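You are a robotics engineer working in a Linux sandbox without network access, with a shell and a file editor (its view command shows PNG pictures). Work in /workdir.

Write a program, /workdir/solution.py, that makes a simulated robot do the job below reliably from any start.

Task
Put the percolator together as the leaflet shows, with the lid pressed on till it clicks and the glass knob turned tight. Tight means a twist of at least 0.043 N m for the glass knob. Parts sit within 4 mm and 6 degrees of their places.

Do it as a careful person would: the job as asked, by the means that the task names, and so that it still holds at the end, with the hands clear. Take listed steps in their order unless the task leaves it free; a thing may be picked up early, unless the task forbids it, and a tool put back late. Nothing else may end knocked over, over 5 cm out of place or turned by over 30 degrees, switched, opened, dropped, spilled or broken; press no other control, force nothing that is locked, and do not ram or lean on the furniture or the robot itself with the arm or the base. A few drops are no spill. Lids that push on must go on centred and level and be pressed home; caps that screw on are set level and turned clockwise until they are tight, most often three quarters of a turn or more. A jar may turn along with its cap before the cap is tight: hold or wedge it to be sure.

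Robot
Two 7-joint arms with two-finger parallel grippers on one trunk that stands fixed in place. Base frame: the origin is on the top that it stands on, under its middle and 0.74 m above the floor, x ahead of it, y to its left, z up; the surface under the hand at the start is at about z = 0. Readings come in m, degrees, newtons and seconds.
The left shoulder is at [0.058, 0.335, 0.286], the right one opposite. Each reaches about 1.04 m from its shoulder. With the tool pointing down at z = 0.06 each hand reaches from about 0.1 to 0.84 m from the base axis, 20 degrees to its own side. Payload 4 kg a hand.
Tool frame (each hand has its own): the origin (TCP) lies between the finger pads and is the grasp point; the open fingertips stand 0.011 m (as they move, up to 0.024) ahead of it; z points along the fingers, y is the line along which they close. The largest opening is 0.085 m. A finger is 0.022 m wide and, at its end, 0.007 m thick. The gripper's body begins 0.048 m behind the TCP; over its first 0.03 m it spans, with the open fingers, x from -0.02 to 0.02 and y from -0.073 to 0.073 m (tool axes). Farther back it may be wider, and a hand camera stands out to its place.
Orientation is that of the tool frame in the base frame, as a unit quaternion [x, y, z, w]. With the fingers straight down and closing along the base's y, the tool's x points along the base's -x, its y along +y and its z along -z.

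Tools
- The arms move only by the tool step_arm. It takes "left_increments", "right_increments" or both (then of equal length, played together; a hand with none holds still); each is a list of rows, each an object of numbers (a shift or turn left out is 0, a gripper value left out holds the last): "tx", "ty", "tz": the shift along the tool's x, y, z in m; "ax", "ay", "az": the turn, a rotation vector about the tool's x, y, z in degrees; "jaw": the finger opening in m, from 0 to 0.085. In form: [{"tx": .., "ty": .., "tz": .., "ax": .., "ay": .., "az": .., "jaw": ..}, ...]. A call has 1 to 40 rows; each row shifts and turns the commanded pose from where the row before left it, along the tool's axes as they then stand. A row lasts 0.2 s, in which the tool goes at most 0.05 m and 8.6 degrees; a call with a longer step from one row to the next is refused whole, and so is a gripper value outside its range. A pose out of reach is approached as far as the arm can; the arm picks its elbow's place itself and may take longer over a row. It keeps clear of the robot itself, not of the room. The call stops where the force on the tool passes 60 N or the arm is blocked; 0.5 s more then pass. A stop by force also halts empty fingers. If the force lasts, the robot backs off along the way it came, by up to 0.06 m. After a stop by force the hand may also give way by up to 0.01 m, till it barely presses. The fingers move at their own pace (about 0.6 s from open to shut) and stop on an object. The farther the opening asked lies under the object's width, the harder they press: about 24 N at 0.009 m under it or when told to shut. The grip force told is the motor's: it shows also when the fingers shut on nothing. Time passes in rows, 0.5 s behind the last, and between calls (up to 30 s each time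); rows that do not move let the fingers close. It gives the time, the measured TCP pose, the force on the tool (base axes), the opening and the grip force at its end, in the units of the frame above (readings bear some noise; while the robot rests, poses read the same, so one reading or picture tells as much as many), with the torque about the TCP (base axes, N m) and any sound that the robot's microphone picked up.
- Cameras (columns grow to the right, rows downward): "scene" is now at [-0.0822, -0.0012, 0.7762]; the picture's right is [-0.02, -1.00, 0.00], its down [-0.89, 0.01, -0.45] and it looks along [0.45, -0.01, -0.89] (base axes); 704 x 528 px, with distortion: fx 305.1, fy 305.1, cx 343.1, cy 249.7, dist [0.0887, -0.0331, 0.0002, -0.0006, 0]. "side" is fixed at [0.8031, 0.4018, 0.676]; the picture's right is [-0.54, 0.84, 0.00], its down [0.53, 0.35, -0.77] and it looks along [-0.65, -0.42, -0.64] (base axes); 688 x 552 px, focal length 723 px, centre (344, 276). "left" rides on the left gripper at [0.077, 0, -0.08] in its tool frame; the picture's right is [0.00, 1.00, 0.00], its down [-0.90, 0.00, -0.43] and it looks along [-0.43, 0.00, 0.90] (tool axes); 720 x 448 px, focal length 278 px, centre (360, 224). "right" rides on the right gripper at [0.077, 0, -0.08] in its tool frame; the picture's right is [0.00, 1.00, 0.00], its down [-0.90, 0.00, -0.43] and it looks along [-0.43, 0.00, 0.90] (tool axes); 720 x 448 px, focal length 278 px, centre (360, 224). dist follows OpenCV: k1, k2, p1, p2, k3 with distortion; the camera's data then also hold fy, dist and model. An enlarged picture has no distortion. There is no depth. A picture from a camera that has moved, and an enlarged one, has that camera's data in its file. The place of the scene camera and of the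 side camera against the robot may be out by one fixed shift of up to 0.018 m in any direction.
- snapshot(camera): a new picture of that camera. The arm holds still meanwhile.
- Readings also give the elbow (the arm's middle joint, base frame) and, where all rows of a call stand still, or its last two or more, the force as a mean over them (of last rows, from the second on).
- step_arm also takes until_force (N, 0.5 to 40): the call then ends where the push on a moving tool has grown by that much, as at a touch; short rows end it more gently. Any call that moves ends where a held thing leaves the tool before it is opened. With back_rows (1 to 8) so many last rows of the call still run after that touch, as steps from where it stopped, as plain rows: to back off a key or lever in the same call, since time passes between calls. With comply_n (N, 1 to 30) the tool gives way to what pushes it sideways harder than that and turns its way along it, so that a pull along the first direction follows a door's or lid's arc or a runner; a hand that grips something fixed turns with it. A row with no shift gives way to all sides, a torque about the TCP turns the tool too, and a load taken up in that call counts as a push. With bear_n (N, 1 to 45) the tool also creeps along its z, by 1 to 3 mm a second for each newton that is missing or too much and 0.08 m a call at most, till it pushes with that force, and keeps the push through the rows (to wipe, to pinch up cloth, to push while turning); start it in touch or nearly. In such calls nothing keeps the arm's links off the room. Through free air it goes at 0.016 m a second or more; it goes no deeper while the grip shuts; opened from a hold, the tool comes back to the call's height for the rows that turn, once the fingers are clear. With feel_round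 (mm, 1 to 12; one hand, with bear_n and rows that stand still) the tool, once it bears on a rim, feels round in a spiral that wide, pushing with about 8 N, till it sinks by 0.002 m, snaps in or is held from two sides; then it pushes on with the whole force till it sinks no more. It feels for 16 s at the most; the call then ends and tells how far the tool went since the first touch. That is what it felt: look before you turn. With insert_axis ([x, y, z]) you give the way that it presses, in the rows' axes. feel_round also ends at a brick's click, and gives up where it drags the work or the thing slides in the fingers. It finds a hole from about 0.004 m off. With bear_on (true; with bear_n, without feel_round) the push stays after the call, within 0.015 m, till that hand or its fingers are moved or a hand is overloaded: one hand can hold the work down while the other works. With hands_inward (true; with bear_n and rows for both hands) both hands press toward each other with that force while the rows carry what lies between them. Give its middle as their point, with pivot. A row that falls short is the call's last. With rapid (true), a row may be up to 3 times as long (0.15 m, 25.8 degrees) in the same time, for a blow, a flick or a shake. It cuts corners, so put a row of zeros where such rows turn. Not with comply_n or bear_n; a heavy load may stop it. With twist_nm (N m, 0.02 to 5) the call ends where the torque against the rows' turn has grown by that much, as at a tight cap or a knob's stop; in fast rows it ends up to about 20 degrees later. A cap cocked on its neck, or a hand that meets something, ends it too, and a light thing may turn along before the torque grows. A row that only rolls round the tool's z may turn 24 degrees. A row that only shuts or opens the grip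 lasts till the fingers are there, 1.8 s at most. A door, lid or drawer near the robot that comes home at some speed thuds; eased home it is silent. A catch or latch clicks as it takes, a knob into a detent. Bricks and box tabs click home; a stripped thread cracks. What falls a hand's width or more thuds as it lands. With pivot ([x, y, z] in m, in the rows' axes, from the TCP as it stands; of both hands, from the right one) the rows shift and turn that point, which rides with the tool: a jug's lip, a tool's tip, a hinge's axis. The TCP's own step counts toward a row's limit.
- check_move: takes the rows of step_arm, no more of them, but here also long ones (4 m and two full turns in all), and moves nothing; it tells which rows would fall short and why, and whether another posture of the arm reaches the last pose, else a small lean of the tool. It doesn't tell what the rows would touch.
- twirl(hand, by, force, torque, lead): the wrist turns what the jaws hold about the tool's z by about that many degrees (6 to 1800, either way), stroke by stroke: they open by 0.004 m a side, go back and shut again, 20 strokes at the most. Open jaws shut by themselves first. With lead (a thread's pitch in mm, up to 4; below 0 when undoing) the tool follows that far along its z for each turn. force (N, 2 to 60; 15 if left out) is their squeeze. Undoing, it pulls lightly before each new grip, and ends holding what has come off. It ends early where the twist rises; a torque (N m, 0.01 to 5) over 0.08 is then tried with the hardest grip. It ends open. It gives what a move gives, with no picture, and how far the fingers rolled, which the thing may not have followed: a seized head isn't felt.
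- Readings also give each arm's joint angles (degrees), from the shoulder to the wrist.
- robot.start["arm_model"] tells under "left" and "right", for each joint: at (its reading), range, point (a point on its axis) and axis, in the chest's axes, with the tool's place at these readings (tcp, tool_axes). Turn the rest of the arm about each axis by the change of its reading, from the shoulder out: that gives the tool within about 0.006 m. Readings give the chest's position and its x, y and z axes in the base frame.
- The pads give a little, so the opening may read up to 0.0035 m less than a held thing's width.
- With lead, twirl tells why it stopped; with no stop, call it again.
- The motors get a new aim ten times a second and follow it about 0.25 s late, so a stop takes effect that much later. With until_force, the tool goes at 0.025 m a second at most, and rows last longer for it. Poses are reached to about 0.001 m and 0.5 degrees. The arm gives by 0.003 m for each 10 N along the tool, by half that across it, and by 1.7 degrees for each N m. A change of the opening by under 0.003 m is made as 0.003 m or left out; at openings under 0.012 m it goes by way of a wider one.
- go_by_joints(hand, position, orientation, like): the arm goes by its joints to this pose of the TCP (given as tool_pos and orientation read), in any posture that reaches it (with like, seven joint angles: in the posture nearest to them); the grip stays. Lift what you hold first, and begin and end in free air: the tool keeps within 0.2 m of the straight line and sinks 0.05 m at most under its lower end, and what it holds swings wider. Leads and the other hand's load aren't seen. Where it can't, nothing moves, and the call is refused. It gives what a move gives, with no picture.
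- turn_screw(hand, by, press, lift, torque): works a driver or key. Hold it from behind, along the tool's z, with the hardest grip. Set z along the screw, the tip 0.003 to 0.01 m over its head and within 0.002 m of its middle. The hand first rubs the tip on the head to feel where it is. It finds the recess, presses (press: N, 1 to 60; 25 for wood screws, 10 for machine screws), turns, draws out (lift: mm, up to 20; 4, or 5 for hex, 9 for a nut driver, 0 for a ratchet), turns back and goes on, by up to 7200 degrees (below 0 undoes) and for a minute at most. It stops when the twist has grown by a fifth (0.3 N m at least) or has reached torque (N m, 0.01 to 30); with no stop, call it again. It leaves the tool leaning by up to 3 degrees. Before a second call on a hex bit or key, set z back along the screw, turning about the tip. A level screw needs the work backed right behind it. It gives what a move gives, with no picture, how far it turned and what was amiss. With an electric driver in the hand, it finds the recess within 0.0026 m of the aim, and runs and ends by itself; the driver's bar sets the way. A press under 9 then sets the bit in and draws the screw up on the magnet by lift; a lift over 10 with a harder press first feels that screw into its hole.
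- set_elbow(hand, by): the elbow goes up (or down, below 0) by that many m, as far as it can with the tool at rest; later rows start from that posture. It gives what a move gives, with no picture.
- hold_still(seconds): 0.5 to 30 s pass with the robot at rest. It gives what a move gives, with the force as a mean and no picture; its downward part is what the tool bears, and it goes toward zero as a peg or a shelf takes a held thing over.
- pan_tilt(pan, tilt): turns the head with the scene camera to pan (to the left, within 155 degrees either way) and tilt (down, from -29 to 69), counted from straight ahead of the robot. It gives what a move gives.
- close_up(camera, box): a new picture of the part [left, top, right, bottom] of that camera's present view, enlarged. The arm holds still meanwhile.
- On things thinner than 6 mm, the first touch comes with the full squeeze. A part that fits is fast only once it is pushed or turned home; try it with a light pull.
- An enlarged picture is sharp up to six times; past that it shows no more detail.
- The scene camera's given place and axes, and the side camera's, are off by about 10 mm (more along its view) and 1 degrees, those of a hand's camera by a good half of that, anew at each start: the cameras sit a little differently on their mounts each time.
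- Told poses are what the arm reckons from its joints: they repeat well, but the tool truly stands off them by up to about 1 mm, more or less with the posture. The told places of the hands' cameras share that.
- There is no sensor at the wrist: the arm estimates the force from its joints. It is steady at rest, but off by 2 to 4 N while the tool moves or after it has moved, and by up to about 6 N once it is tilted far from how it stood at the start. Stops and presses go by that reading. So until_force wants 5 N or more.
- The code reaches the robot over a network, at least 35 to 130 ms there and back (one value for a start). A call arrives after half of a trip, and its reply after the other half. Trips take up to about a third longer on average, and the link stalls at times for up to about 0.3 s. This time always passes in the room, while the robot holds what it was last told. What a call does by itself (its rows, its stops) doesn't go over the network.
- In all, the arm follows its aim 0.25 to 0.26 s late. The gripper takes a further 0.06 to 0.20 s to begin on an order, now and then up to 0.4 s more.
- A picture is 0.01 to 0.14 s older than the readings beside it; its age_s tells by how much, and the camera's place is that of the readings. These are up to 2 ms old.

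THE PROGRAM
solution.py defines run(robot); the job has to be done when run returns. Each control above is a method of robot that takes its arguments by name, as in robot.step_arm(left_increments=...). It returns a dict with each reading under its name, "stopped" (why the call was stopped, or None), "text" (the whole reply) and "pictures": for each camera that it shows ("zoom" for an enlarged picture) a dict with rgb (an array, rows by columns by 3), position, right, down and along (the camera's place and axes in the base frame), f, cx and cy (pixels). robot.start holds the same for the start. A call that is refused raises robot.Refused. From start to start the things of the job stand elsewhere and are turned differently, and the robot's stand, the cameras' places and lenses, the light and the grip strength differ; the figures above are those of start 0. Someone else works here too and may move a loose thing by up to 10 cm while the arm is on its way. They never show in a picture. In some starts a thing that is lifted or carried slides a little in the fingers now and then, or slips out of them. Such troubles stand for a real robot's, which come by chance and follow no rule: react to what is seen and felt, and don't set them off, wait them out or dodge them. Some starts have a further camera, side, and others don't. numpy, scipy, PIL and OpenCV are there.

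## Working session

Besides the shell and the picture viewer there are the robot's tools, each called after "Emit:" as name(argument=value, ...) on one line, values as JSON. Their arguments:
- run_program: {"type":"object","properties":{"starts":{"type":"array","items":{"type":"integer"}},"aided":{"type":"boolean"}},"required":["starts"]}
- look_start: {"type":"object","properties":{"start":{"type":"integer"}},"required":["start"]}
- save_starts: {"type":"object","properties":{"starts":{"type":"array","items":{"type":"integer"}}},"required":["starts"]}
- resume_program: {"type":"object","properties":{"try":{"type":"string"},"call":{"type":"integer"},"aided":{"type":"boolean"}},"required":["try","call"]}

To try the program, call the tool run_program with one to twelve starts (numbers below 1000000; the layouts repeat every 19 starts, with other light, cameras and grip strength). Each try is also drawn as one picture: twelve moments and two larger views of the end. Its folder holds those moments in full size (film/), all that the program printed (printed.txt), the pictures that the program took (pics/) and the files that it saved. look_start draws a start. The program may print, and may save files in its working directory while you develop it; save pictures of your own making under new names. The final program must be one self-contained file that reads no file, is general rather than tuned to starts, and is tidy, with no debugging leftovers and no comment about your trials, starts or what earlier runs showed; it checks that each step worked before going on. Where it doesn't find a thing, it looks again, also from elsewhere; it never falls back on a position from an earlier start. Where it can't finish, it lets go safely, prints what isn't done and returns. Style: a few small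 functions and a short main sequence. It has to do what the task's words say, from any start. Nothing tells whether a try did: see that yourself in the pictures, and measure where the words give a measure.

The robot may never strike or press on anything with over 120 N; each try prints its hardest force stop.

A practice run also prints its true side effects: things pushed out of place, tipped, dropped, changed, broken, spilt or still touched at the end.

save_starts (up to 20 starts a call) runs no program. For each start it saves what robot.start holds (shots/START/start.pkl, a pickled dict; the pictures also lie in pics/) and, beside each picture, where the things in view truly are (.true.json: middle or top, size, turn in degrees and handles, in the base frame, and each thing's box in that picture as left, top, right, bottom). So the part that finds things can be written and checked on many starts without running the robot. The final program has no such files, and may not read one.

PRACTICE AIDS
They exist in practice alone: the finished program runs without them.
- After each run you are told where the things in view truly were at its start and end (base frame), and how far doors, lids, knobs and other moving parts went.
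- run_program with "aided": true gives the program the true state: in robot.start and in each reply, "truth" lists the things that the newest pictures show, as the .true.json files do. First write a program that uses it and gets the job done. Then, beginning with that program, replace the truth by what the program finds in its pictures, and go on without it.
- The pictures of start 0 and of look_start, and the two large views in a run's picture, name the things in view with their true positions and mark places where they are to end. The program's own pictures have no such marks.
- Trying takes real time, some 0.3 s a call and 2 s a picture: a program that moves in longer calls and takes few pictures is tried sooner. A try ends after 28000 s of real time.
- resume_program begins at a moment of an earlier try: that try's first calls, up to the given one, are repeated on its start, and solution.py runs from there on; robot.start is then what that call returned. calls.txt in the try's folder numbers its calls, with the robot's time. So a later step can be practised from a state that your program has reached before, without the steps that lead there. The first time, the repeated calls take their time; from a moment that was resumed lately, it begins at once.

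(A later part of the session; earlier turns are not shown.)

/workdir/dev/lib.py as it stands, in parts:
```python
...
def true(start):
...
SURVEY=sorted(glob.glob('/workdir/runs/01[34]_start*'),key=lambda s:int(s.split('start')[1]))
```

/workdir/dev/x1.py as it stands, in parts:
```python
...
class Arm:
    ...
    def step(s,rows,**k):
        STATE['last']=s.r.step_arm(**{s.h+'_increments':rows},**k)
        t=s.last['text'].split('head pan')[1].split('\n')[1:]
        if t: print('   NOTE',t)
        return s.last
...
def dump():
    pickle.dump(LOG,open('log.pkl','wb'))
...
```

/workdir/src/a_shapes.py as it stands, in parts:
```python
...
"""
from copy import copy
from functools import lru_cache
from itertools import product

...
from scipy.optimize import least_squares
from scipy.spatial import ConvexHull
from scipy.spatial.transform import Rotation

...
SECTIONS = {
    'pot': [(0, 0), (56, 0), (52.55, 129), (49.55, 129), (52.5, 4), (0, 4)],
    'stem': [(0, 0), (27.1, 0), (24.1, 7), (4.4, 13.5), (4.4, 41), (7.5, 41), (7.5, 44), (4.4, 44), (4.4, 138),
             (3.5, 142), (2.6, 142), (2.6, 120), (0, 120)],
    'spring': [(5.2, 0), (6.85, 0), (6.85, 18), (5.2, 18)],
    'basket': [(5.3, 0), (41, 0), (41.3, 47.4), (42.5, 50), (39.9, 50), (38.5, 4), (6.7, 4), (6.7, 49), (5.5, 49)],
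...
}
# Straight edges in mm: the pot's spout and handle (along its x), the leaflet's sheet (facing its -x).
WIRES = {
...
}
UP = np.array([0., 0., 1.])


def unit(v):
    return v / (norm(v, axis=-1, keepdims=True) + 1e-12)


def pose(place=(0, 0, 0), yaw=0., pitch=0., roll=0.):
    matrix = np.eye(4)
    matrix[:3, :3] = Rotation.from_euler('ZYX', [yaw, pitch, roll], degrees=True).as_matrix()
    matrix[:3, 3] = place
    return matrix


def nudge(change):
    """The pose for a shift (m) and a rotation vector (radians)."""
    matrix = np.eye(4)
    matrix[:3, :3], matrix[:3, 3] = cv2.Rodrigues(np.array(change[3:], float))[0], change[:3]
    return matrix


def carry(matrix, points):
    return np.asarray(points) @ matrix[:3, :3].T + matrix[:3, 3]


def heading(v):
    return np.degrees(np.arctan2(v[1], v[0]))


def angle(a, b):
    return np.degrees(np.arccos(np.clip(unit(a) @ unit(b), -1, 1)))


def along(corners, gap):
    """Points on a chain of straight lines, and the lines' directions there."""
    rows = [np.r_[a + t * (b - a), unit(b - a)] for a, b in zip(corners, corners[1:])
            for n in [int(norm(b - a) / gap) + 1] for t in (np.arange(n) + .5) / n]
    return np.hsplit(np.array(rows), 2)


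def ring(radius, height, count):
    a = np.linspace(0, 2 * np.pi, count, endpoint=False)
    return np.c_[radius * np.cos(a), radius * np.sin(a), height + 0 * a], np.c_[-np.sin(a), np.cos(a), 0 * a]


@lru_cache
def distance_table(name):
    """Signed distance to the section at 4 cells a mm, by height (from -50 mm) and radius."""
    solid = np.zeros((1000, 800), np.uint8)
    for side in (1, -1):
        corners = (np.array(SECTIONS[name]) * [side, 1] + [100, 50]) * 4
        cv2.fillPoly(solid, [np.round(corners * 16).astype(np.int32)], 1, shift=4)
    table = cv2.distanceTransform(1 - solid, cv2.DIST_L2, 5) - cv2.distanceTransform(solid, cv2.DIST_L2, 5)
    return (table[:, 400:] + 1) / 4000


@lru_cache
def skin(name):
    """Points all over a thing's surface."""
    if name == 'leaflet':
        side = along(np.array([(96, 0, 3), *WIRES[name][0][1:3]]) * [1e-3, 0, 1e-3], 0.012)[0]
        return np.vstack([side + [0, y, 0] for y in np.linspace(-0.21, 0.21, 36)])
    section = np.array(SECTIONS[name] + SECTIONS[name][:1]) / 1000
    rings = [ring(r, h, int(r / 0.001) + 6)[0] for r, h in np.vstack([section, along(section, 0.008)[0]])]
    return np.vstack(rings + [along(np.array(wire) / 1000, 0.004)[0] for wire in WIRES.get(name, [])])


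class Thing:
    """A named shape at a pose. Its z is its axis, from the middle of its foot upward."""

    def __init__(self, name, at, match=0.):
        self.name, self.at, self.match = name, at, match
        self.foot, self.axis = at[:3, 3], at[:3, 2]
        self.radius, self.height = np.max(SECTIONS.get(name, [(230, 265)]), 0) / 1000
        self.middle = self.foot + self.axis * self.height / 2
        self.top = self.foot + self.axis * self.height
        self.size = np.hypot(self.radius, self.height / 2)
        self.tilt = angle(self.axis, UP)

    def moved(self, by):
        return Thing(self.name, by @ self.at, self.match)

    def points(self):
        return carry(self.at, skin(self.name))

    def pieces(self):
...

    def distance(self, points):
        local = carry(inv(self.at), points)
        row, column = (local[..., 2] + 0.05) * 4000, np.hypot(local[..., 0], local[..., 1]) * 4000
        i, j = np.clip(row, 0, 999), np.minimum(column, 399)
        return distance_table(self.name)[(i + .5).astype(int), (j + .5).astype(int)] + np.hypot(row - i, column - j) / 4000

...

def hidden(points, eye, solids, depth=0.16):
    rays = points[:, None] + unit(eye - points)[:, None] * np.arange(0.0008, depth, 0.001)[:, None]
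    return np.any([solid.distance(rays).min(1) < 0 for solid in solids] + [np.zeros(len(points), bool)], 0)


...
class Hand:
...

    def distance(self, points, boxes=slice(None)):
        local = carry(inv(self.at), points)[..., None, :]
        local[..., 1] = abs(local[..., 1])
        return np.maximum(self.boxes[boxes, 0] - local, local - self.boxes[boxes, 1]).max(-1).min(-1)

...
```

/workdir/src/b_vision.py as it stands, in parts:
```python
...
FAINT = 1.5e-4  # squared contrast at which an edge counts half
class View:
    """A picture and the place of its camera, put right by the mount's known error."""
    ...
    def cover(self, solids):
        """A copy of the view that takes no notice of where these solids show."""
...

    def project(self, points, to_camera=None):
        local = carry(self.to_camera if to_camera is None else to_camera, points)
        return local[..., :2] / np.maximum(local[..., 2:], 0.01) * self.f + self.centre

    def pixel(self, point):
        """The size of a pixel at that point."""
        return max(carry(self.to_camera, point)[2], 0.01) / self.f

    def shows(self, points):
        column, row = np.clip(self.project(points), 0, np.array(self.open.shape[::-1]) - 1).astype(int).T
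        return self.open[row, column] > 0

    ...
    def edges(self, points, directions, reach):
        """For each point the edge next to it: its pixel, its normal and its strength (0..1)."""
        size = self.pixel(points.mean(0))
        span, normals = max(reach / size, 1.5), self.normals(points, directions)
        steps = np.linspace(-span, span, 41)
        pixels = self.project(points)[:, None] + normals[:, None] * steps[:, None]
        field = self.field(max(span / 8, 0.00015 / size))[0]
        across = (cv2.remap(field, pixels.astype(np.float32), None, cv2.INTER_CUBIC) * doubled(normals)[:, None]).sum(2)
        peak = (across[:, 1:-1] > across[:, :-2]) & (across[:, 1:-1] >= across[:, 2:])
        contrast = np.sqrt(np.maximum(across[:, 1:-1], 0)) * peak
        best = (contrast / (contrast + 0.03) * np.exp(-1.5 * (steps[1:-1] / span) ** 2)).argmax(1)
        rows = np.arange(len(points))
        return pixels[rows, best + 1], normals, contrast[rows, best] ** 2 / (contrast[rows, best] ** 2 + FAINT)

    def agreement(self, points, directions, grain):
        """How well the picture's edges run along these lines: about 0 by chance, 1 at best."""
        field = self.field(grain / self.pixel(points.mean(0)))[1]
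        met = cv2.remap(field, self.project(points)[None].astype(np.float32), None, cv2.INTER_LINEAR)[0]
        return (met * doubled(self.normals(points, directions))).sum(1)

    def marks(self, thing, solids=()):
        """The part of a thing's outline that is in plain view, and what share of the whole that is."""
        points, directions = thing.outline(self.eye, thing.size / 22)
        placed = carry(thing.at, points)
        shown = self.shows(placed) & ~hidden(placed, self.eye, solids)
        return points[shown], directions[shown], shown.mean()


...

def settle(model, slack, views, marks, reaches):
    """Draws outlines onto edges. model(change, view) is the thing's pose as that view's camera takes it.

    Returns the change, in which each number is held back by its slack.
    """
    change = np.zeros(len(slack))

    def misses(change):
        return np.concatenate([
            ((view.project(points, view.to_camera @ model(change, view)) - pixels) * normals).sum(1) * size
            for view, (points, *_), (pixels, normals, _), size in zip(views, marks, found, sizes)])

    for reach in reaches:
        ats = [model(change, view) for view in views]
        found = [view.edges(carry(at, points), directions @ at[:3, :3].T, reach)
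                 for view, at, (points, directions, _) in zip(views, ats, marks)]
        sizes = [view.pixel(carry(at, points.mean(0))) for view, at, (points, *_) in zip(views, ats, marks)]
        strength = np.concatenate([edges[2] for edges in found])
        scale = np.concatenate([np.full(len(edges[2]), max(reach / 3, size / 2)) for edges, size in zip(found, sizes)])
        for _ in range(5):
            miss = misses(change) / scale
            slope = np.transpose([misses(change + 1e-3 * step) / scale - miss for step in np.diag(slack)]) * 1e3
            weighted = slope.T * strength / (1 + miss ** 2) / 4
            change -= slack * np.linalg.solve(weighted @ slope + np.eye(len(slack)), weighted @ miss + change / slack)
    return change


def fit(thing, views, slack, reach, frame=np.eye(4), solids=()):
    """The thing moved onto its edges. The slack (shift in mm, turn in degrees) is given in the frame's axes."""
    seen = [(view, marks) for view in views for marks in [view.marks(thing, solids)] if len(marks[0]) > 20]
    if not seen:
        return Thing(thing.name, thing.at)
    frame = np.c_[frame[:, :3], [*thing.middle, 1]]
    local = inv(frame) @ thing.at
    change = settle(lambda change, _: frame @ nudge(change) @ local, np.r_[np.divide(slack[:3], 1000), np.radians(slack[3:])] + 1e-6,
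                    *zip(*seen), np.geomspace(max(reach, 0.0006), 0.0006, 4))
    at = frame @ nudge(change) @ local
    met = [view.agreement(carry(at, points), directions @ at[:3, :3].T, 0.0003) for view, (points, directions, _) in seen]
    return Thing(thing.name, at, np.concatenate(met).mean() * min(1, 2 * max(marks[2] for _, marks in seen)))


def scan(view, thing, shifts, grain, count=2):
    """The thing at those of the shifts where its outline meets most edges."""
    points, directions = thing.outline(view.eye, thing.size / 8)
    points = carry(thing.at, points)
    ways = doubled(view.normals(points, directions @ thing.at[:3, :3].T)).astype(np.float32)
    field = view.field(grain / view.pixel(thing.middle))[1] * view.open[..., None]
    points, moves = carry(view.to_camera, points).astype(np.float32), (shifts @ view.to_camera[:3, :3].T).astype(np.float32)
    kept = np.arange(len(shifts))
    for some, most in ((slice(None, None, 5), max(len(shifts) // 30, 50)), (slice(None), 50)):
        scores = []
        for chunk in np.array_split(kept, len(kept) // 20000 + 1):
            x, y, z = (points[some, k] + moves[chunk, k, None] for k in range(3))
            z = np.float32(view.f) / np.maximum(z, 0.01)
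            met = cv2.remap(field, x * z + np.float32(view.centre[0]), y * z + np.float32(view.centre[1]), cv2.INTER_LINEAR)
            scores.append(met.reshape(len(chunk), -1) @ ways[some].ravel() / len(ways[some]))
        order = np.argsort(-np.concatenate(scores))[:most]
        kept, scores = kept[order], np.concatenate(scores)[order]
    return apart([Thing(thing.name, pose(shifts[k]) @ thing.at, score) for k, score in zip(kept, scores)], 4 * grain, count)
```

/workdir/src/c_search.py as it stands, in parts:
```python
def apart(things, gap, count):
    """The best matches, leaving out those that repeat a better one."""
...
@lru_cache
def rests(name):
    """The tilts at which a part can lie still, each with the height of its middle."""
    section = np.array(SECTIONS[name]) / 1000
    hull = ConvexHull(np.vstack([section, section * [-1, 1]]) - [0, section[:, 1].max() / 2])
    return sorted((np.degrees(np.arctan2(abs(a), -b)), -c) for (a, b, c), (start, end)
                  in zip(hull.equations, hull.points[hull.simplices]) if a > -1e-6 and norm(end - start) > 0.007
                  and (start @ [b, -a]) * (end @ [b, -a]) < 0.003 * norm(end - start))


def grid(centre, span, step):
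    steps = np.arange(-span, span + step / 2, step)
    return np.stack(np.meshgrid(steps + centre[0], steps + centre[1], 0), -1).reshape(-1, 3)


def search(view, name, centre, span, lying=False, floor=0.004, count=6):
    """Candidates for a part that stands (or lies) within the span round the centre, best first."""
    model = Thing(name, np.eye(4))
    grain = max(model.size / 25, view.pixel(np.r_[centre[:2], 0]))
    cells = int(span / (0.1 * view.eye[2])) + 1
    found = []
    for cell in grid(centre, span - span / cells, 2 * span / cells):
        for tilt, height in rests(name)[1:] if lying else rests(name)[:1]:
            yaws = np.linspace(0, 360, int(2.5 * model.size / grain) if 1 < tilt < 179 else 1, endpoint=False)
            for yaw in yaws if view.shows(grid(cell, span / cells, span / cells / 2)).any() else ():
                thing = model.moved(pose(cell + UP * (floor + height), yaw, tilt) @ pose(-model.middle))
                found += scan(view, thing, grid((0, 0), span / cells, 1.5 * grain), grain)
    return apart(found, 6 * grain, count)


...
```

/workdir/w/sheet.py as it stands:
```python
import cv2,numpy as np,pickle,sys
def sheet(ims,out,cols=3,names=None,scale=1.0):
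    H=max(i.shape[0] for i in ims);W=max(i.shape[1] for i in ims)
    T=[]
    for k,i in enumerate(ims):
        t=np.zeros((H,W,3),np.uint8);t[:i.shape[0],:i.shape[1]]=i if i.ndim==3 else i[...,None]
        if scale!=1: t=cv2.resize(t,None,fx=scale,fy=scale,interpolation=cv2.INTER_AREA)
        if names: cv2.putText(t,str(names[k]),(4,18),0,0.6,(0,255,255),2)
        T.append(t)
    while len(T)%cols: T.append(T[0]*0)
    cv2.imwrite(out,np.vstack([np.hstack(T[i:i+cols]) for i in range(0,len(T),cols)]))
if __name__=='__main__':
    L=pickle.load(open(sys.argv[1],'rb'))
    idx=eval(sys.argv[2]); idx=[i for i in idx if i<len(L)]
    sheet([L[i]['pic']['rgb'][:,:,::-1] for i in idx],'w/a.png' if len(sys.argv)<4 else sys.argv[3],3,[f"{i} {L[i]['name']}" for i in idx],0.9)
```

```bash
cd /workdir; python3 - <<'E'
s=open('src/a_shapes.py').read()
a=s.index('# Straight edges in mm'); b=s.index('UP = ')
s=s[:a]+'''# Chains of lines in mm, each with its radius: the pot's spout and handle, and the leaflet's sheet, which faces its -x.
WIRES = {
    'fittings': [(0, [(-51, 16, 129), (-74, 0, 129), (-51, -16, 129)]),
                 (7, [(56, 0, 110), (86, 0, 110), (96, 0, 103), (99, 0, 88), (99, 0, 66), (88, 0, 34)])],
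    'leaflet': [(0, [(-96, -210, 3), (-96, 210, 3), (57, 210, 265), (57, -210, 265), (-96, -210, 3)])],
}
'''+s[b:]
s=s.replace("UP = np.array([0., 0., 1.])\n","UP = np.array([0., 0., 1.])\nSTAR = np.vstack([np.eye(3), -np.eye(3)])\n")
a=s.index('@lru_cache\ndef skin'); b=s.index('def hidden')
s=s[:a]+'''@lru_cache
def shape(name):
    """A thing's section and wires, in m."""
    return (np.reshape(SECTIONS.get(name, []), (-1, 2)) / 1000,
            [(radius / 1000, np.array(corners) / 1000) for radius, corners in WIRES.get(name, [])])


@lru_cache
def skin(name):
    """Points all over a thing's surface."""
    section, wires = shape(name)
    if name == 'leaflet':
        side = along(np.vstack([wires[0][1][1:3], (0.096, 0, 0.003)]) * [1, 0, 1], 0.012)[0]
        return np.vstack([side + [0, y, 0] for y in np.linspace(-0.21, 0.21, 36)])
    if wires:
        return np.vstack([along(corners, 0.004)[0] + radius * way for radius, corners in wires for way in STAR])
    steps = along(np.vstack([section, section[0]]), 0.008)[0]
    return np.vstack([ring(r, h, int(r / 0.001) + 6)[0] for r, h in np.vstack([section, steps])])


class Thing:
    """A named shape at a pose. Its z is its axis, from the middle of its foot upward."""

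    def __init__(self, name, at=np.eye(4), match=0.):
        self.name, self.at, self.match = name, at, match
        self.section, self.wires = shape(name)
        extent = [*self.section] + [(norm(corner[:2]), corner[2]) for _, corners in self.wires for corner in corners]
        self.radius, self.height = np.max(extent, 0)
        self.size = np.hypot(self.radius, self.height / 2)
        self.foot, self.axis = at[:3, 3], at[:3, 2]
        self.middle, self.top = self.foot + self.axis * self.height / 2, self.foot + self.axis * self.height
        self.tilt = angle(self.axis, UP)

    def moved(self, by):
        return Thing(self.name, by @ self.at, self.match)

    def points(self):
        return carry(self.at, skin(self.name))

    def pieces(self):
        """Convex sets of points that together make up the thing."""
        rings = [ring(r, h, 24)[0] for r, h in self.section]
        pieces = [np.vstack(pair) for pair in pairwise(rings)]
        pieces += [np.vstack(corners + 1.3 * radius * STAR[:, None]) for radius, corners in self.wires]
        return [carry(self.at, piece) for piece in pieces]

    def distance(self, points):
        local = carry(inv(self.at), points)
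        row, column = (local[..., 2] + 0.05) * 4000, np.hypot(local[..., 0], local[..., 1]) * 4000
        i, j = np.clip(row, 0, 999), np.minimum(column, 399)
        return distance_table(self.name)[(i + .5).astype(int), (j + .5).astype(int)] + np.hypot(row - i, column - j) / 4000

    def outline(self, eye, gap):
        """Points and directions, in the thing's own frame, of its edges as seen from the eye."""
        eye, glass, lines = carry(inv(self.at), eye), self.name == 'knob', []
        for radius, corners in self.wires:
            points, ways = along(corners, gap / 2)
            lines += [(points + side * unit(np.cross(ways, eye - points)), ways) for side in {radius, -radius}]
        for (r0, h0), (r, h), (r1, h1) in zip(np.roll(self.section, 1, 0), self.section, np.roll(self.section, -1, 0)):
            if r > 0 and (glass or (r - r0) * (h1 - h) > (h - h0) * (r1 - r)):
                lines.append(ring(r, h, int(2 * np.pi * (r + 0.2 * self.size) / gap)))
            if abs(h1 - h) > 0.003 and r + r1 > 0 and (glass or h1 > h):
                cosine = (r + (r1 - r) / (h1 - h) * (eye[2] - h)) / norm(eye[:2])
                for side in (1, -1) if abs(cosine) < 1 else ():
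                    turn = pose(yaw=heading(eye) + side * np.degrees(np.arccos(cosine)))
                    lines.append(along(carry(turn, [(r, 0, h), (r1, 0, h1)]), gap))
        points, ways = map(np.vstack, zip(*lines))
        shown = ~hidden(points, eye, [Thing(self.name)], 2 * self.size)
        return points[shown], ways[shown]


'''+s[b:]
s=s.replace('''    rays = points[:, None] + unit(eye - points)[:, None] * np.arange(0.0008, depth, 0.001)[:, None]
    return np.any([solid.distance(rays).min(1) < 0 for solid in solids] + [np.zeros(len(points), bool)], 0)
''','''    """Which of the points the solids hide from the eye."""
    opaque = [solid for solid in solids if len(solid.section) and solid.name != 'knob']
    if not opaque:
        return np.zeros(len(points), bool)
    rays = points[:, None] + unit(eye - points)[:, None] * np.arange(0.0008, depth, 0.001)[:, None]
    return np.any([solid.distance(rays).min(1) < 0 for solid in opaque], 0)
''')
s=s.replace("from itertools import product","from itertools import pairwise, product").replace("from copy import copy","from collections import namedtuple\nfrom copy import copy")
s=s.replace("zip(corners, corners[1:])","pairwise(corners)")
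s=s.replace("def angle(a, b):","def wrap(degrees):\n    return (degrees + 180) % 360 - 180\n\n\ndef angle(a, b):")
s=s.replace("def distance(self, points, boxes=slice(None)):","def distance(self, points):").replace("self.boxes[boxes, 0]","self.boxes[:, 0]").replace("self.boxes[boxes, 1]","self.boxes[:, 1]")
open('src/a_shapes.py','w').write(s)

s=open('src/b_vision.py').read()
a=s.index('def settle'); b=s.index('def scan')
s=s[:a]+'''def fit(thing, views, slack, reach, frame=np.eye(4), solids=()):
    """The thing, drawn onto the edges within reach of its outline, with how well it then matches them.

    The slack (three shifts in mm, three turns in degrees) is given in the frame's axes and holds the change back.
    """
    seen = [(view, *view.marks(thing, solids)) for view in views]
    seen = [sight for sight in seen if len(sight[1]) > 15]
    if not seen:
        return Thing(thing.name, thing.at)
    frame = np.c_[frame[:, :3], [*thing.middle, 1]]
    slack, change = np.r_[np.divide(slack[:3], 1000), np.radians(slack[3:])], np.zeros(6)

    def outlines(change):
        at = frame @ nudge(change * slack) @ inv(frame) @ thing.at
        return at, [(view, carry(at, points), ways @ at[:3, :3].T) for view, points, ways, _ in seen]

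    def misses(change):
        shown = np.vstack([view.project(points) for view, points, _ in outlines(change)[1]])
        return ((shown - pixels) * normals).sum(1) / spread

    for reach in np.geomspace(max(reach, 0.0006), 0.0006, 4):
        found = [view.edges(points, ways, reach) for view, points, ways in outlines(change)[1]]
        pixels, normals, strength, spread = map(np.concatenate, zip(*found))
        for _ in range(5):
            miss = misses(change)
            slope = np.transpose([misses(change + step) - miss for step in 1e-3 * np.eye(6)]) * 1e3
            weighted = slope.T * strength / (1 + miss ** 2) / 4
            change -= np.linalg.solve(weighted @ slope + np.eye(6), weighted @ miss + change)
    at, lines = outlines(change)
    met = np.concatenate([view.agreement(points, ways, 0.0003) for view, points, ways in lines])
    return Thing(thing.name, at, met.mean() * min(1, 2 * max(share for *_, share in seen)))


'''+s[b:]
s=s.replace('''"""For each point the edge next to it: its pixel, its normal and its strength (0..1)."""''','''"""For each point the edge next to it: its pixel, its normal, its strength (0..1) and its doubt in pixels."""''')
s=s.replace('''        return pixels[rows, best + 1], normals, contrast[rows, best] ** 2 / (contrast[rows, best] ** 2 + FAINT)
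''','''        squared = contrast[rows, best] ** 2
        return pixels[rows, best + 1], normals, squared / (squared + FAINT), np.full(len(points), span / 3)
''')
s=s.replace('''    def project(self, points, to_camera=None):
        local = carry(self.to_camera if to_camera is None else to_camera, points)''','''    def project(self, points):
        local = carry(self.to_camera, points)''')
s=s.replace('''        shown = self.shows(placed) & ~hidden(placed, self.eye, solids)
        return points[shown], directions[shown], shown.mean()''','''        due = ~hidden(placed, self.eye, solids)
        shown = due & self.shows(placed)
        return points[shown], directions[shown], shown.sum() / max(due.sum(), 1)''').replace("is in plain view, and what share of the whole that is.","is in plain view, and its share of what the solids leave free.")
s=s.replace('directions','ways')
open('src/b_vision.py','w').write(s)

s=open('src/c_search.py').read()
a=s.index('def search')
s=s[:a].replace("section = np.array(SECTIONS[name]) / 1000","section = shape(name)[0]")+'''def search(view, name, centre, span, tilts):
    """Candidates for a thing at one of these rests, within the span round the centre."""
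    model = Thing(name)
    grain = max(model.size / 25, view.pixel(np.r_[centre[:2], 0]))
    cells = int(span / (0.1 * view.eye[2])) + 1
    found = []
    for cell, (tilt, height) in product(grid(centre, span - span / cells, 2 * span / cells), tilts):
        if view.shows(grid(cell, span / cells, span / cells / 2) + UP * height).any():
            for yaw in np.linspace(0, 360, int(1.5 * model.size / grain) if 1 < tilt < 179 else 1, endpoint=False):
                thing = model.moved(pose(cell + UP * (0.004 + height), yaw, tilt) @ pose(-model.middle))
                found += scan(view, thing, grid((0, 0), span / cells, 1.5 * grain), grain)
    return apart(found, 6 * grain, 4)


def spots(view, name, centre, span):
    """Places that are greener (the knob) or more glittering (the spring) than all round them, with a weight up to 1."""
    places, size = grid(centre, span + 0.03, 0.001) + UP * 0.016, Thing(name).size * 1000
    places = places.reshape(round(len(places) ** .5), -1, 3)
    pixels = view.project(places).astype(np.float32)
    top = cv2.remap(view.image, pixels, None, cv2.INTER_LINEAR, borderMode=cv2.BORDER_REPLICATE)
    shown = cv2.remap(view.open, pixels, None, cv2.INTER_NEAREST).astype(np.float32)
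    if name == 'knob':
        cue = np.log(top + 0.05) @ np.float32([-0.7, 1, -0.3]) / 0.02
    else:
        cue = np.sqrt(abs(cv2.cornerMinEigenVal(top.mean(2), 5))) / 0.02
    share = cv2.GaussianBlur(shown, (0, 0), 0.3 * size)
    cue = np.where(share > 0.5, cv2.GaussianBlur(cue * shown, (0, 0), 0.3 * size) / (share + 1e-6), -np.inf)
    around = np.sort([np.roll(cue, step[:2].astype(int), (0, 1)) for step in ring(1.4 * size, 0, 16)[0]], 0)[-2]
    cue = np.where((share > 0.7) & (around > -np.inf), cue - np.maximum(around, -100), 0)
    if name == 'knob':
        cue *= cv2.GaussianBlur(top[..., 1], (0, 0), 0.3 * size) > 0.8 * np.median(top[..., 1])
    peaks = (cue == cv2.dilate(cue, np.ones((25, 25)))) & (cue > 0.3)
    return [(min(cue[peaks][k], 1), places[peaks][k]) for k in np.argsort(-cue[peaks])[:3]]


def refit(thing, views, reach, solids=()):
    """The fit of a thing at rest. Only wide parts can lean on something, and only lying ones have a heading."""
    lean = 3 if thing.size > 0.03 and thing.name != 'pot' else 0
    return fit(thing, views, (5, 5, 8, lean, lean, 10 if 30 < thing.tilt < 150 else 0), reach, solids=solids)


def find(view, name, centre, span, fallen=False):
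    """Matches for a thing within the span round the centre. The two small parts are tried at all their rests."""
    if name in ('knob', 'spring'):
        tilts = rests(name)[:2 if name == 'spring' else None]
        found = [(weight, thing) for weight, place in spots(view, name, centre, span)
                 for tilt in tilts for thing in search(view, name, place, 0.008, [tilt])[:2]]
    else:
        found = [(1, thing) for thing in search(view, name, centre, span, rests(name)[:None if fallen else 1])]
    fits = [(weight, refit(thing, [view], thing.size / 15)) for weight, thing in found]
    return [Thing(name, thing.at, weight * thing.match) for weight, thing in fits]


def best(things):
    return max(things, key=lambda thing: thing.match, default=None)


def find_fittings(views, pot, solids=()):
    """The pot's spout and handle, and with them the way that it is turned."""
    def tried(yaw):
        thing = Thing('fittings', pose(pot.foot, yaw))
        marks = [(view, *view.marks(thing, [pot, *solids])[:2]) for view in views]
        return sum(view.agreement(carry(thing.at, points), ways @ thing.at[:3, :3].T, 0.002).sum()
                   for view, points, ways in marks if len(points))

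    rough = Thing('fittings', pose(pot.foot, max(range(0, 360, 3), key=tried)))
    return fit(rough, views, (0, 0, 0, 0, 0, 3), 0.003, solids=[pot, *solids])


def find_leaflet(wide, views):
    """The leaflet is tried wherever its printed side would face the wide view."""
    found = [thing for yaw in range(-120, 121, 4)
             for thing in scan(wide, Thing('leaflet', pose((0.5, 0, 0), yaw)), grid((0, 0), 0.45, 0.01), 0.006, 1)]
    rough = [fit(thing, [wide], (20, 20, 10, 0, 0, 5), 0.02) for thing in apart(found, 0.05, 6)]
    return best(fit(thing, views, (20, 20, 10, 1, 1, 3), 0.01) for thing in rough)
'''
open('src/c_search.py','w').write(s)
E
cd dev; export OMP_NUM_THREADS=1 OPENBLAS_NUM_THREADS=1; cat > t_scene.py <<'E'
from lib import *
from multiprocessing import Pool
def one(d):
    s=int(d.split('start')[1]); L=pickle.load(open(d+'/log.pkl','rb')); T=true(s); out=f'{s%19:2d} '
    V=[View(l['pic']) for l in L[1:]]; C=[(x,y) for x in (.28,.68) for y in (.36,0,-.36)]
    t0=time.time(); lf=find_leaflet(View(L[0]['pic']),V); known=[lf]
    out+=f"leaf {lf.match:.2f} {norm(lf.foot[:2]-T['leaflet']['c'][:2])*1e3:.0f} {wrap(heading(lf.at[:,0])-T['leaflet']['yaw']-90):.0f}"
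    bad=[]
    for name in 'pot basket lid filter spreader stem knob spring'.split():
        F=[(t,v) for v,c in zip(V,C) for t in find(v.cover(known),name,c,0.2)]
        ok=[norm(t.middle[:2]-T[name]['c'][:2])<0.05 for t,v in F]
        g=lambda o:max([x[0].match for x,b in zip(F,ok) if b==o]+[0])
        b=best(x[0] for x in F); known.append(b)
        out+=f'|{name[:3]} {g(True)*100:.0f}/{g(False)*100:.0f}'+(f' t{b.tilt:.0f}' if name in ('knob','spring') else '')
        if name=='pot':
            f=find_fittings(V,b); known.append(f); out+=f" y{wrap(heading(f.at[:,0])-T['pot']['yaw']):.0f} {f.match:.2f}"
        if name in ('knob','spring'):
            t,v=max([x for x,b in zip(F,ok) if not b] or F,key=lambda x:x[0].match)
            bad.append(cv2.getRectSubPix((255*np.clip(v.image,0,1)**2).astype(np.uint8)[:,:,::-1].copy(),(72,72),tuple(v.project(t.middle))))
    return out+f' {time.time()-t0:.0f}s',np.vstack(bad)
if __name__=='__main__':
    B=[]
    with Pool(2) as p:
        for o,b in p.imap(one,SURVEY): print(o,flush=True); B.append(b)
    cv2.imwrite('../w/a.png',np.hstack(B))
E
python3 t_scene.py
```

```text
 0 leaf 0.98 26 -1|pot 79/34 y-1 0.77|bas 77/42|lid 64/32|fil 83/37|spr 68/42|ste 80/29|kno 45/39 t122|spr 72/66 t0 17s
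 1 leaf 0.97 10 1|pot 81/37 y0 0.75|bas 79/48|lid 88/40|fil 93/36|spr 73/58|ste 79/24|kno 48/11 t0|spr 66/50 t0 15s
 2 leaf 0.94 26 -0|pot 79/33 y0 0.65|bas 77/45|lid 82/41|fil 87/38|spr 73/52|ste 72/22|kno 46/34 t122|spr 61/59 t0 24s
 3 leaf 0.85 17 -0|pot 84/37 y0 0.69|bas 76/40|lid 85/41|fil 91/38|spr 84/55|ste 76/32|kno 45/20 t0|spr 71/52 t0 16s
 4 leaf 0.94 5 -0|pot 77/30 y-1 0.80|bas 81/50|lid 84/49|fil 87/35|spr 73/63|ste 80/25|kno 49/32 t0|spr 61/60 t90 20s
 5 leaf 0.94 25 -1|pot 79/33 y-1 0.75|bas 76/45|lid 90/36|fil 92/39|spr 81/57|ste 78/21|kno 46/49 t90|spr 62/65 t90 23s
 6 leaf 0.83 15 -1|pot 81/39 y0 0.75|bas 85/52|lid 80/38|fil 76/53|spr 71/68|ste 36/24|kno 57/21 t122|spr 65/54 t0 20s
 7 leaf 0.83 5 0|pot 80/46 y0 0.66|bas 76/46|lid 92/45|fil 92/37|spr 87/48|ste 83/25|kno 48/39 t0|spr 62/59 t0 22s
 8 leaf 0.99 22 -1|pot 76/32 y0 0.82|bas 72/42|lid 84/33|fil 90/31|spr 79/48|ste 74/24|kno 47/27 t0|spr 52/49 t0 23s
 9 leaf 0.92 17 1|pot 74/40 y-0 0.65|bas 81/49|lid 92/44|fil 89/33|spr 87/59|ste 80/23|kno 48/10 t122|spr 59/50 t90 16s
10 leaf 0.97 13 0|pot 80/39 y0 0.67|bas 74/48|lid 72/28|fil 88/41|spr 87/34|ste 78/20|kno 64/25 t180|spr 33/53 t90 24s
11 leaf 0.94 15 -1|pot 72/28 y0 0.42|bas 64/41|lid 87/48|fil 93/35|spr 82/49|ste 77/16|kno 47/11 t0|spr 71/81 t90 16s
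12 leaf 0.88 10 1|pot 76/41 y1 0.76|bas 81/47|lid 68/47|fil 92/39|spr 84/59|ste 81/23|kno 53/18 t0|spr 61/52 t0 16s
13 leaf 0.75 60 -0|pot 70/38 y0 0.39|bas 61/35|lid 80/44|fil 92/43|spr 60/42|ste 72/22|kno 54/45 t0|spr 58/66 t90 22s
14 leaf 0.80 17 1|pot 80/34 y0 0.72|bas 80/45|lid 85/43|fil 89/28|spr 83/58|ste 77/22|kno 44/30 t0|spr 60/66 t90 21s
15 leaf 0.81 20 -1|pot 71/31 y1 0.75|bas 77/45|lid 66/37|fil 88/39|spr 79/54|ste 76/24|kno 48/31 t0|spr 60/50 t0 21s
16 leaf 0.83 9 -0|pot 86/32 y1 0.65|bas 79/40|lid 86/41|fil 92/37|spr 81/51|ste 81/21|kno 44/6 t0|spr 67/50 t0 14s
17 leaf 0.86 19 -1|pot 70/38 y-0 0.76|bas 80/44|lid 81/50|fil 90/36|spr 86/70|ste 81/49|kno 48/45 t0|spr 62/55 t0 21s
18 leaf 0.94 16 -1|pot 77/42 y-2 0.63|bas 76/49|lid 79/44|fil 92/36|spr 86/62|ste 75/25|kno 45/24 t0|spr 56/66 t90 18s
```

View /workdir/w/a.png

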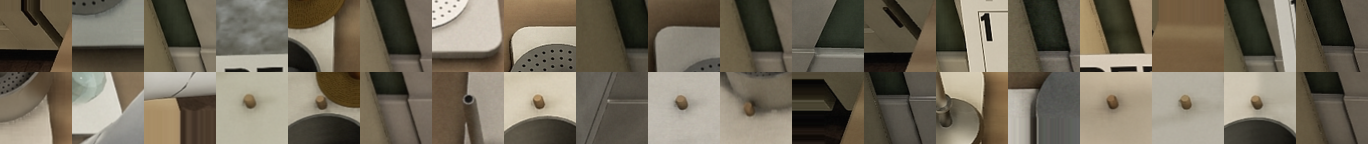

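```bash
cd /workdir/dev; export OMP_NUM_THREADS=1 OPENBLAS_NUM_THREADS=1; cat > t_k.py <<'E'
from lib import *
for d in ('006_start6','006_start10'):
    L=pickle.load(open(f'../runs/{d}/log.pkl','rb')); print([(l.get('name'),round(l['pic']['f'])) for l in L])
ims=[];ims2=[]
def show(v,c,tilts):
    F=[refit(t,[v],0.002) for tl in tilts for t in search(v,'knob',c,0.03,[tl])[:2]]
    t=best(F); print([(round(f.tilt),round(f.match,2)) for f in F])
    p=v.project(t.middle); w=int(0.027/v.pixel(t.middle)); k=340/(2*w)
    im=cv2.resize(cv2.getRectSubPix(v.image[:,:,::-1].copy(),(2*w,2*w),tuple(p)),(340,340),interpolation=cv2.INTER_CUBIC)
    im=np.clip((im-im.mean())*2.5+.55,0,1); im=(255*im).astype(np.uint8); ims.append(im.copy())
    for q in v.project(carry(t.at,v.marks(t)[0])): cv2.circle(im,tuple(((q-p)*k+169.5).round().astype(int).tolist()),1,(0,0,255),-1)
    ims2.append(im)
A=pickle.load(open('../runs/008_start4/log.pkl','rb')); show(View(A[40]['pic']),true(4)['knob']['c'],rests('knob')[:1])
for s,tl in ((19,0),(25,3),(29,4)):
    L=pickle.load(open([x for x in SURVEY if x.endswith('start%d'%s)][0]+'/log.pkl','rb')); c=true(s)['knob']['c']
    v=min([View(l['pic']) for l in L[1:]],key=lambda v:norm(v.project(c)-[352,262])); show(v,c,rests('knob')[tl:tl+1])
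sheet(ims+ims2,'../w/a.png',4)
E
python3 t_k.py
```

```text
[('glass knob', 2226), ('glass knob', 3774), ('basket spring', 2228), ('basket spring', 3774)]
[('glass knob', 1848), ('glass knob', 3458), ('basket spring', 1834), ('basket spring', 3458)]
[(0, np.float64(0.51)), (0, np.float64(0.1))]
[(0, np.float64(0.44))]
[(122, np.float64(0.58)), (122, np.float64(0.37))]
[(180, np.float64(0.64))]
```

View /workdir/w/a.png

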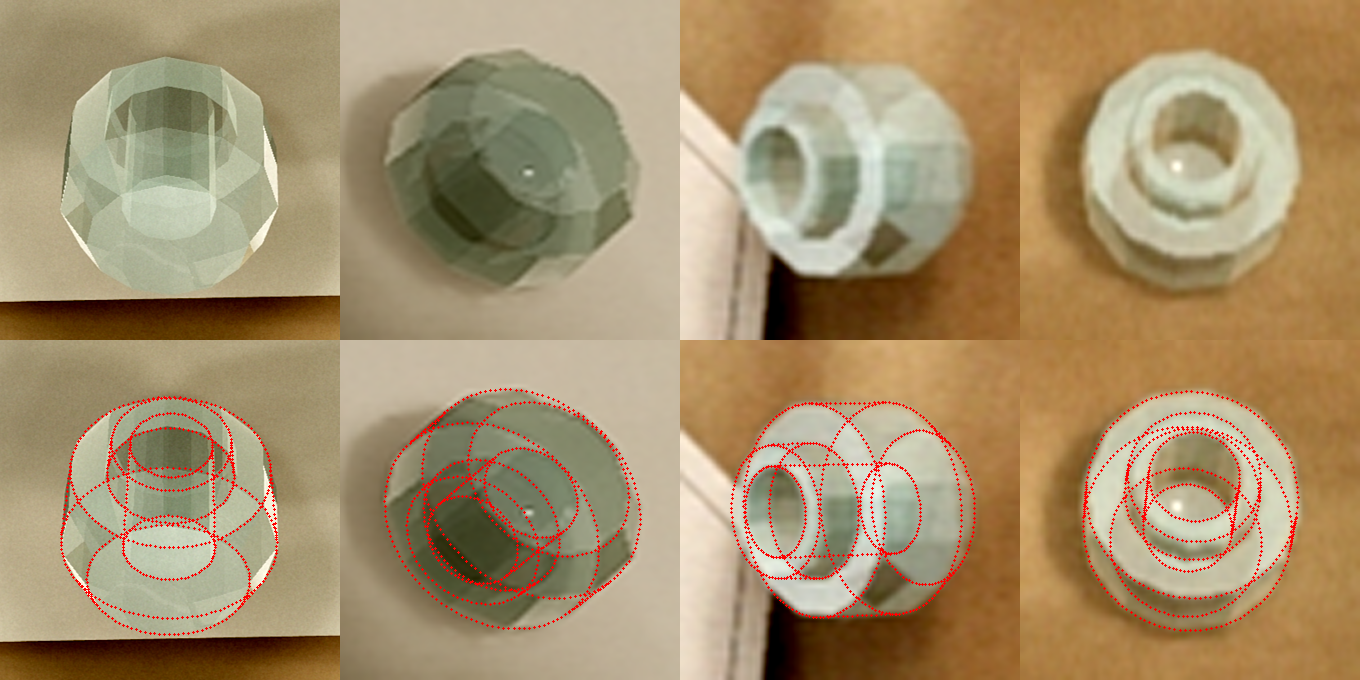

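```bash
cd /workdir; python3 - <<'E'
s=open('src/a_shapes.py').read()
s=s.replace('''                lines.append(ring(r, h, int(2 * np.pi * (r + 0.2 * self.size) / gap)))
''','''                points, ways = ring(r, h, int(2 * np.pi * (r + 0.2 * self.size) / gap))
                out, up = points[:, :2] @ eye[:2] / r - r, eye[2] - h
                facing = (out * (h - h0) > up * (r - r0)) | (out * (h1 - h) > up * (r1 - r))
                lines.append((points[facing], ways[facing]))
''')
open('src/a_shapes.py','w').write(s)
E
cd dev; export OMP_NUM_THREADS=1 OPENBLAS_NUM_THREADS=1; cat > t_cue.py <<'E'
from lib import *
import os
from multiprocessing import Pool
exec(open('../src/c_search.py').read().replace('min(cue[peaks][k], 1)','cue[peaks][k]'),sol.__dict__)
def one(d):
    s=int(d.split('start')[1]); L=pickle.load(open(d+'/log.pkl','rb')); T=true(s); out=f'{s%19:2d} '
    V=[View(l['pic']) for l in L[1:]]; C=[(x,y) for x in (.28,.68) for y in (.36,0,-.36)]
    f=f'../w/known{s}.pkl'
    if os.path.exists(f): known=[Thing(*k) for k in pickle.load(open(f,'rb'))]
    else:
        known=[find_leaflet(View(L[0]['pic']),V)]
        for name in 'pot basket lid filter spreader stem'.split():
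            known.append(best(t for v,c in zip(V,C) for t in find(v.cover(known),name,c,0.2)))
            if name=='pot': known.append(find_fittings(V,known[-1]))
        pickle.dump([(k.name,k.at) for k in known],open(f,'wb'))
    for name in ('knob','spring'):
        F=[]
        for v,c in zip(V,C):
            v=v.cover(known)
            for w,p in sol.spots(v,name,c,0.2):
                R=[best(refit(t,[v],0.0015) for t in search(v,name,p,0.008,[tl])[:2]) for tl in rests(name)[:2 if name=='spring' else None]]
                F.append((w,R,norm(p[:2]-T[name]['c'][:2])<0.05))
        F.sort(key=lambda x:-min(x[0],1.5 if name=='knob' else 3)*best(x[1]).match)
        w,R,_=([x for x in F if x[2]] or F)[0]; out+=f"|{name[:3]} T {w:.1f} "+','.join(f'{r.match*100:.0f}' for r in R)
        known.append(best(R))
        out+=' F '+' '.join(f'{w:.1f}:{best(R).match*100:.0f}' for w,R,o in [x for x in F if not x[2]][:2])
    return out
if __name__=='__main__':
    with Pool(2) as p:
        for o in p.imap(one,SURVEY): print(o,flush=True)
E
python3 t_cue.py
```

```text
 0 |kno T 1.3 49,36,30,43,25 F 1.1:48 0.4:23|spr T 3.7 73,67 F 2.9:59 2.0:60
 1 |kno T 1.6 51,36,33,46,28 F 0.5:26|spr T 3.2 66,60 F 1.5:49 1.3:56
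 2 |kno T 1.1 49,36,31,45,30 F 1.2:29 0.4:35|spr T 2.4 62,50 F 1.6:59 1.9:42
 3 |kno T 1.4 51,32,33,43,28 F 1.0:22|spr T 2.6 71,59 F 1.7:54 1.8:52
 4 |kno T 1.5 52,37,37,45,25 F 1.0:37 0.8:42|spr T 3.7 59,62 F 2.1:59 2.2:54
 5 |kno T 1.0 48,36,36,33,26 F 1.5:48 0.7:41|spr T 3.4 61,54 F 1.8:52 1.4:64
 6 |kno T 2.0 24,41,29,64,23 F 0.8:29 0.8:17|spr T 3.2 65,59 F 4.4:50 2.5:43
 7 |kno T 1.3 56,37,36,45,29 F 1.0:38 0.9:40|spr T 3.1 62,54 F 2.3:57 2.3:53
 8 |kno T 1.5 47,39,39,42,25 F 0.9:35 0.6:32|spr T 2.7 52,49 F 1.3:59 1.2:54
 9 |kno T 1.3 51,35,28,46,21 F 0.4:34 0.4:34|spr T 2.9 58,60 F 1.9:51 1.9:50
10 |kno T 1.6 61,54,37,47,68 F 0.9:33 0.4:32|spr T 4.7 30,33 F 1.5:50 1.3:52
11 |kno T 1.5 49,34,35,42,30 F 0.5:21 0.4:15|spr T 4.5 71,63 F 2.5:39 1.2:81
12 |kno T 1.4 55,35,39,35,33 F 0.7:21 0.5:28|spr T 3.4 60,57 F 2.4:49 2.4:47
13 |kno T 1.4 55,30,39,45,32 F 1.5:41 1.0:44|spr T 3.9 60,58 F 4.8:60 2.7:59
14 |kno T 1.4 47,33,39,38,29 F 1.6:27 1.6:24|spr T 2.6 60,54 F 1.6:67 1.5:53
15 |kno T 1.0 48,28,31,46,28 F 0.7:43 0.4:56|spr T 3.5 58,54 F 1.8:58 1.4:38
16 |kno T 1.4 48,34,33,39,26 F 0.3:22|spr T 3.0 68,58 F 1.9:51 1.9:51
17 |kno T 1.4 53,35,35,44,30 F 1.9:43 1.8:27|spr T 3.8 63,47 F 2.3:56 2.2:56
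18 |kno T 1.2 51,36,28,43,29 F 0.7:33 0.4:35|spr T 3.0 55,47 F 1.4:51 1.5:38
```

```bash
cd /workdir; python3 - <<'E'
s=open('src/a_shapes.py').read()
s=s.replace("[(5.2, 0), (6.85, 0), (6.85, 18), (5.2, 18)]","[(5.2, 0), (6.7, 0), (6.8, 3.6), (6.85, 7.2), (6.85, 10.8), (6.8, 14.4), (6.7, 18), (5.2, 18)]")
open('src/a_shapes.py','w').write(s)
s=open('src/c_search.py').read()
s=s.replace("5))) / 0.02","5))) / 0.06").replace("0.8 * np.median(top[..., 1])","0.75 * np.percentile(top[..., 1], 85)")
a=s.index('@lru_cache\ndef rests'); b=s.index('def grid')
s=s[:a]+'''def rests(name):
    """The tilts at which a thing can lie still, each with the height of its middle."""
    section = shape(name)[0] - [0, Thing(name).height / 2]
    return [(tilt, (section @ [np.sin(a), -np.cos(a)]).max()) for tilt in RESTS.get(name, [0]) for a in [np.radians(tilt)]]


'''+s[b:]
s=s.replace('''        tilts = rests(name)[:2 if name == 'spring' else None]
''','').replace("for tilt in tilts for thing","for tilt in rests(name) for thing")
open('src/c_search.py','w').write(s)
s=open('src/a_shapes.py').read()
s=s.replace("UP = np","""# The tilts at which a part can lie on the table.
RESTS = {'stem': [0, 99], 'spring': [0, 90], 'basket': [0, 88, 180], 'filter': [0, 152], 'spreader': [0, 161],
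         'lid': [0, 154], 'knob': [0, 90, 122, 180]}
UP = np""",1).replace("from scipy.spatial import ConvexHull\n","")
open('src/a_shapes.py','w').write(s)
E
cd dev; export OMP_NUM_THREADS=1 OPENBLAS_NUM_THREADS=1; sed -i "s/1.5 if name=='knob' else 3/1/" t_cue.py; python3 t_cue.py; python3 -c "
from lib import *
for s in range(19):
  T=true(s); print(s,[(k,t['tilt'],t['foot_top_z'][0]) for k,t in T.items() if t['tilt']>0])
print([(k,rests(k)) for k in ('knob','stem')])"
```

```text
 0 |kno T 1.3 49,30,43,25 F 0.4:22 0.3:21|spr T 1.2 59,40 F 1.0:46 0.7:47
 1 |kno T 1.6 51,33,46,28 F 0.5:26 0.4:14|spr T 1.1 53,43 F 0.5:35 0.5:30
 2 |kno T 1.1 49,31,45,30 F 0.4:35 0.4:26|spr T 0.8 49,36 F 0.5:44 0.6:28
 3 |kno T 1.4 51,33,43,28 F 1.0:15|spr T 0.9 55,45 F 0.6:48 0.6:50
 4 |kno T 1.5 52,37,45,25 F 1.0:37 0.9:33|spr T 1.2 50,41 F 0.7:41 0.5:46
 5 |kno T 1.0 48,36,32,29 F 0.8:38 0.5:17|spr T 1.1 52,41 F 0.6:50 0.5:43
 6 |kno T 2.0 24,29,64,23 F 0.8:21 0.8:15|spr T 1.1 54,41 F 1.5:42 0.8:52
 7 |kno T 1.3 56,36,45,29 F 1.0:38 0.9:40|spr T 1.0 43,41 F 0.8:53 0.8:48
 8 |kno T 1.5 47,39,42,25 F 0.6:32 0.6:26|spr T 0.9 44,38 F 0.4:46 0.4:39
 9 |kno T 1.3 51,28,45,21 F 0.4:34 0.4:34|spr T 1.0 49,31 F 0.6:47 0.6:47
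10 |kno T 1.6 61,37,47,68 F 1.3:16 0.4:33|spr T 1.6 40,30 F 0.5:31 0.4:33
11 |kno T 1.5 49,35,43,30 F 0.4:9|spr T 1.5 58,46 F 0.4:58 0.4:60
12 |kno T 1.4 55,39,35,33 F 0.5:16 0.5:13|spr T 1.1 47,36 F 0.8:42 0.8:43
13 |kno T 1.4 55,39,45,32 F 0.7:56 0.8:38|spr T 1.3 49,41 F 1.6:49 0.9:54
14 |kno T 1.4 47,39,39,29 F 0.9:35 0.8:36|spr T 0.9 45,39 F 0.5:53 0.5:45
15 |kno T 1.0 48,31,47,28 F 0.9:18 0.4:35|spr T 1.2 44,39 F 0.6:52 0.6:23
16 |kno T 1.4 48,33,39,26 F 0.3:20|spr T 1.0 58,37 F 0.6:48 0.6:46
17 |kno T 1.4 53,35,44,30 F 1.7:20 1.5:14|spr T 1.3 58,38 F 0.8:52 0.7:50
18 |kno T 1.2 51,28,42,29 F 0.4:22 0.4:16|spr T 1.0 34,36 F 0.5:28 0.6:21
0 [('lid', 10, -0.004)]
1 [('lid', 8, -0.002)]
2 []
3 []
4 []
5 [('lid', 8, -0.004)]
6 [('knob', 122, -0.008)]
7 [('lid', 6, -0.003)]
8 [('lid', 7, -0.003)]
9 [('lid', 6, -0.001)]
10 [('spring', 90, -0.003), ('lid', 8, -0.003), ('knob', 180, 0.0)]
11 [('lid', 6, -0.001)]
12 [('lid', 9, -0.004)]
13 [('lid', 7, -0.002)]
14 []
15 [('lid', 8, -0.002)]
16 []
17 [('lid', 8, -0.001)]
18 []
[('knob', [(0, np.float64(0.0156)), (90, np.float64(0.016399999999999998)), (122, np.float64(0.018465294449370947)), (180, np.float64(0.015600000000000001))]), ('stem', [(0, np.float64(0.071)), (99, np.float64(0.01565950701227185))])]
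```

```bash
cd /workdir/dev; export OMP_NUM_THREADS=1 OPENBLAS_NUM_THREADS=1; cat >> lib.py <<'E'
def crop(v,things,c,r,n=280,gain=1.5):
    p=v.project(c); w=int(r/v.pixel(c)); k=n/(2*w)
    im=cv2.resize(cv2.getRectSubPix(v.image[:,:,::-1].copy(),(2*w,2*w),tuple(p)),(n,n),interpolation=cv2.INTER_CUBIC)
    im=(255*np.clip((im-im.mean())*gain+.5,0,1)).astype(np.uint8)
    for t in things:
        for q in v.project(carry(t.at,v.marks(t)[0])): cv2.circle(im,tuple(((q-p)*k+n/2-.5).round().astype(int).tolist()),1,(0,0,255),-1)
    return im
def tile(s,c):
    L=pickle.load(open([x for x in SURVEY if x.endswith('start%d'%s)][0]+'/log.pkl','rb'))
    return min([View(l['pic']) for l in L[1:]],key=lambda v:norm(v.project(c)-[352,262]))
E
cat > t_k.py <<'E'
from lib import *
ims=[]
c=true(29)['spring']['c']; v=tile(29,c); w,p=spots(v,'spring',c,0.04)[0]
for tl in rests('spring'):
    t=best(refit(t,[v],0.001) for t in search(v,'spring',p,0.008,[tl])); ims.append(crop(v,[t],p,0.022)); print(t.match,t.middle,p)
L=pickle.load(open('../runs/006_start10/log.pkl','rb')); v=View(L[3]['pic']); print(v.eye); w,p=spots(v,'spring',c,0.04)[0]
t=best(refit(t,[v],0.001) for t in search(v,'spring',p,0.008,[tl])); ims.append(crop(v,[t],p,0.022)); print(t.match)
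for s in (25,32):
    K=[Thing(*k) for k in pickle.load(open(f'../w/known{s}.pkl','rb'))]; ims.append(crop(tile(s,K[-1].middle),K[-1:],K[-1].middle,0.09))
sheet(ims,'../w/a.png',5)
E
python3 t_k.py
```

```text
0.39810203278995 [0.29878491 0.14604658 0.00808666] [0.297 0.151 0.016]
0.29657177649693084 [0.30534851 0.15211085 0.00143795] [0.297 0.151 0.016]
[ 0.8196 -0.0872  0.8583]
0.4964602145030981
```

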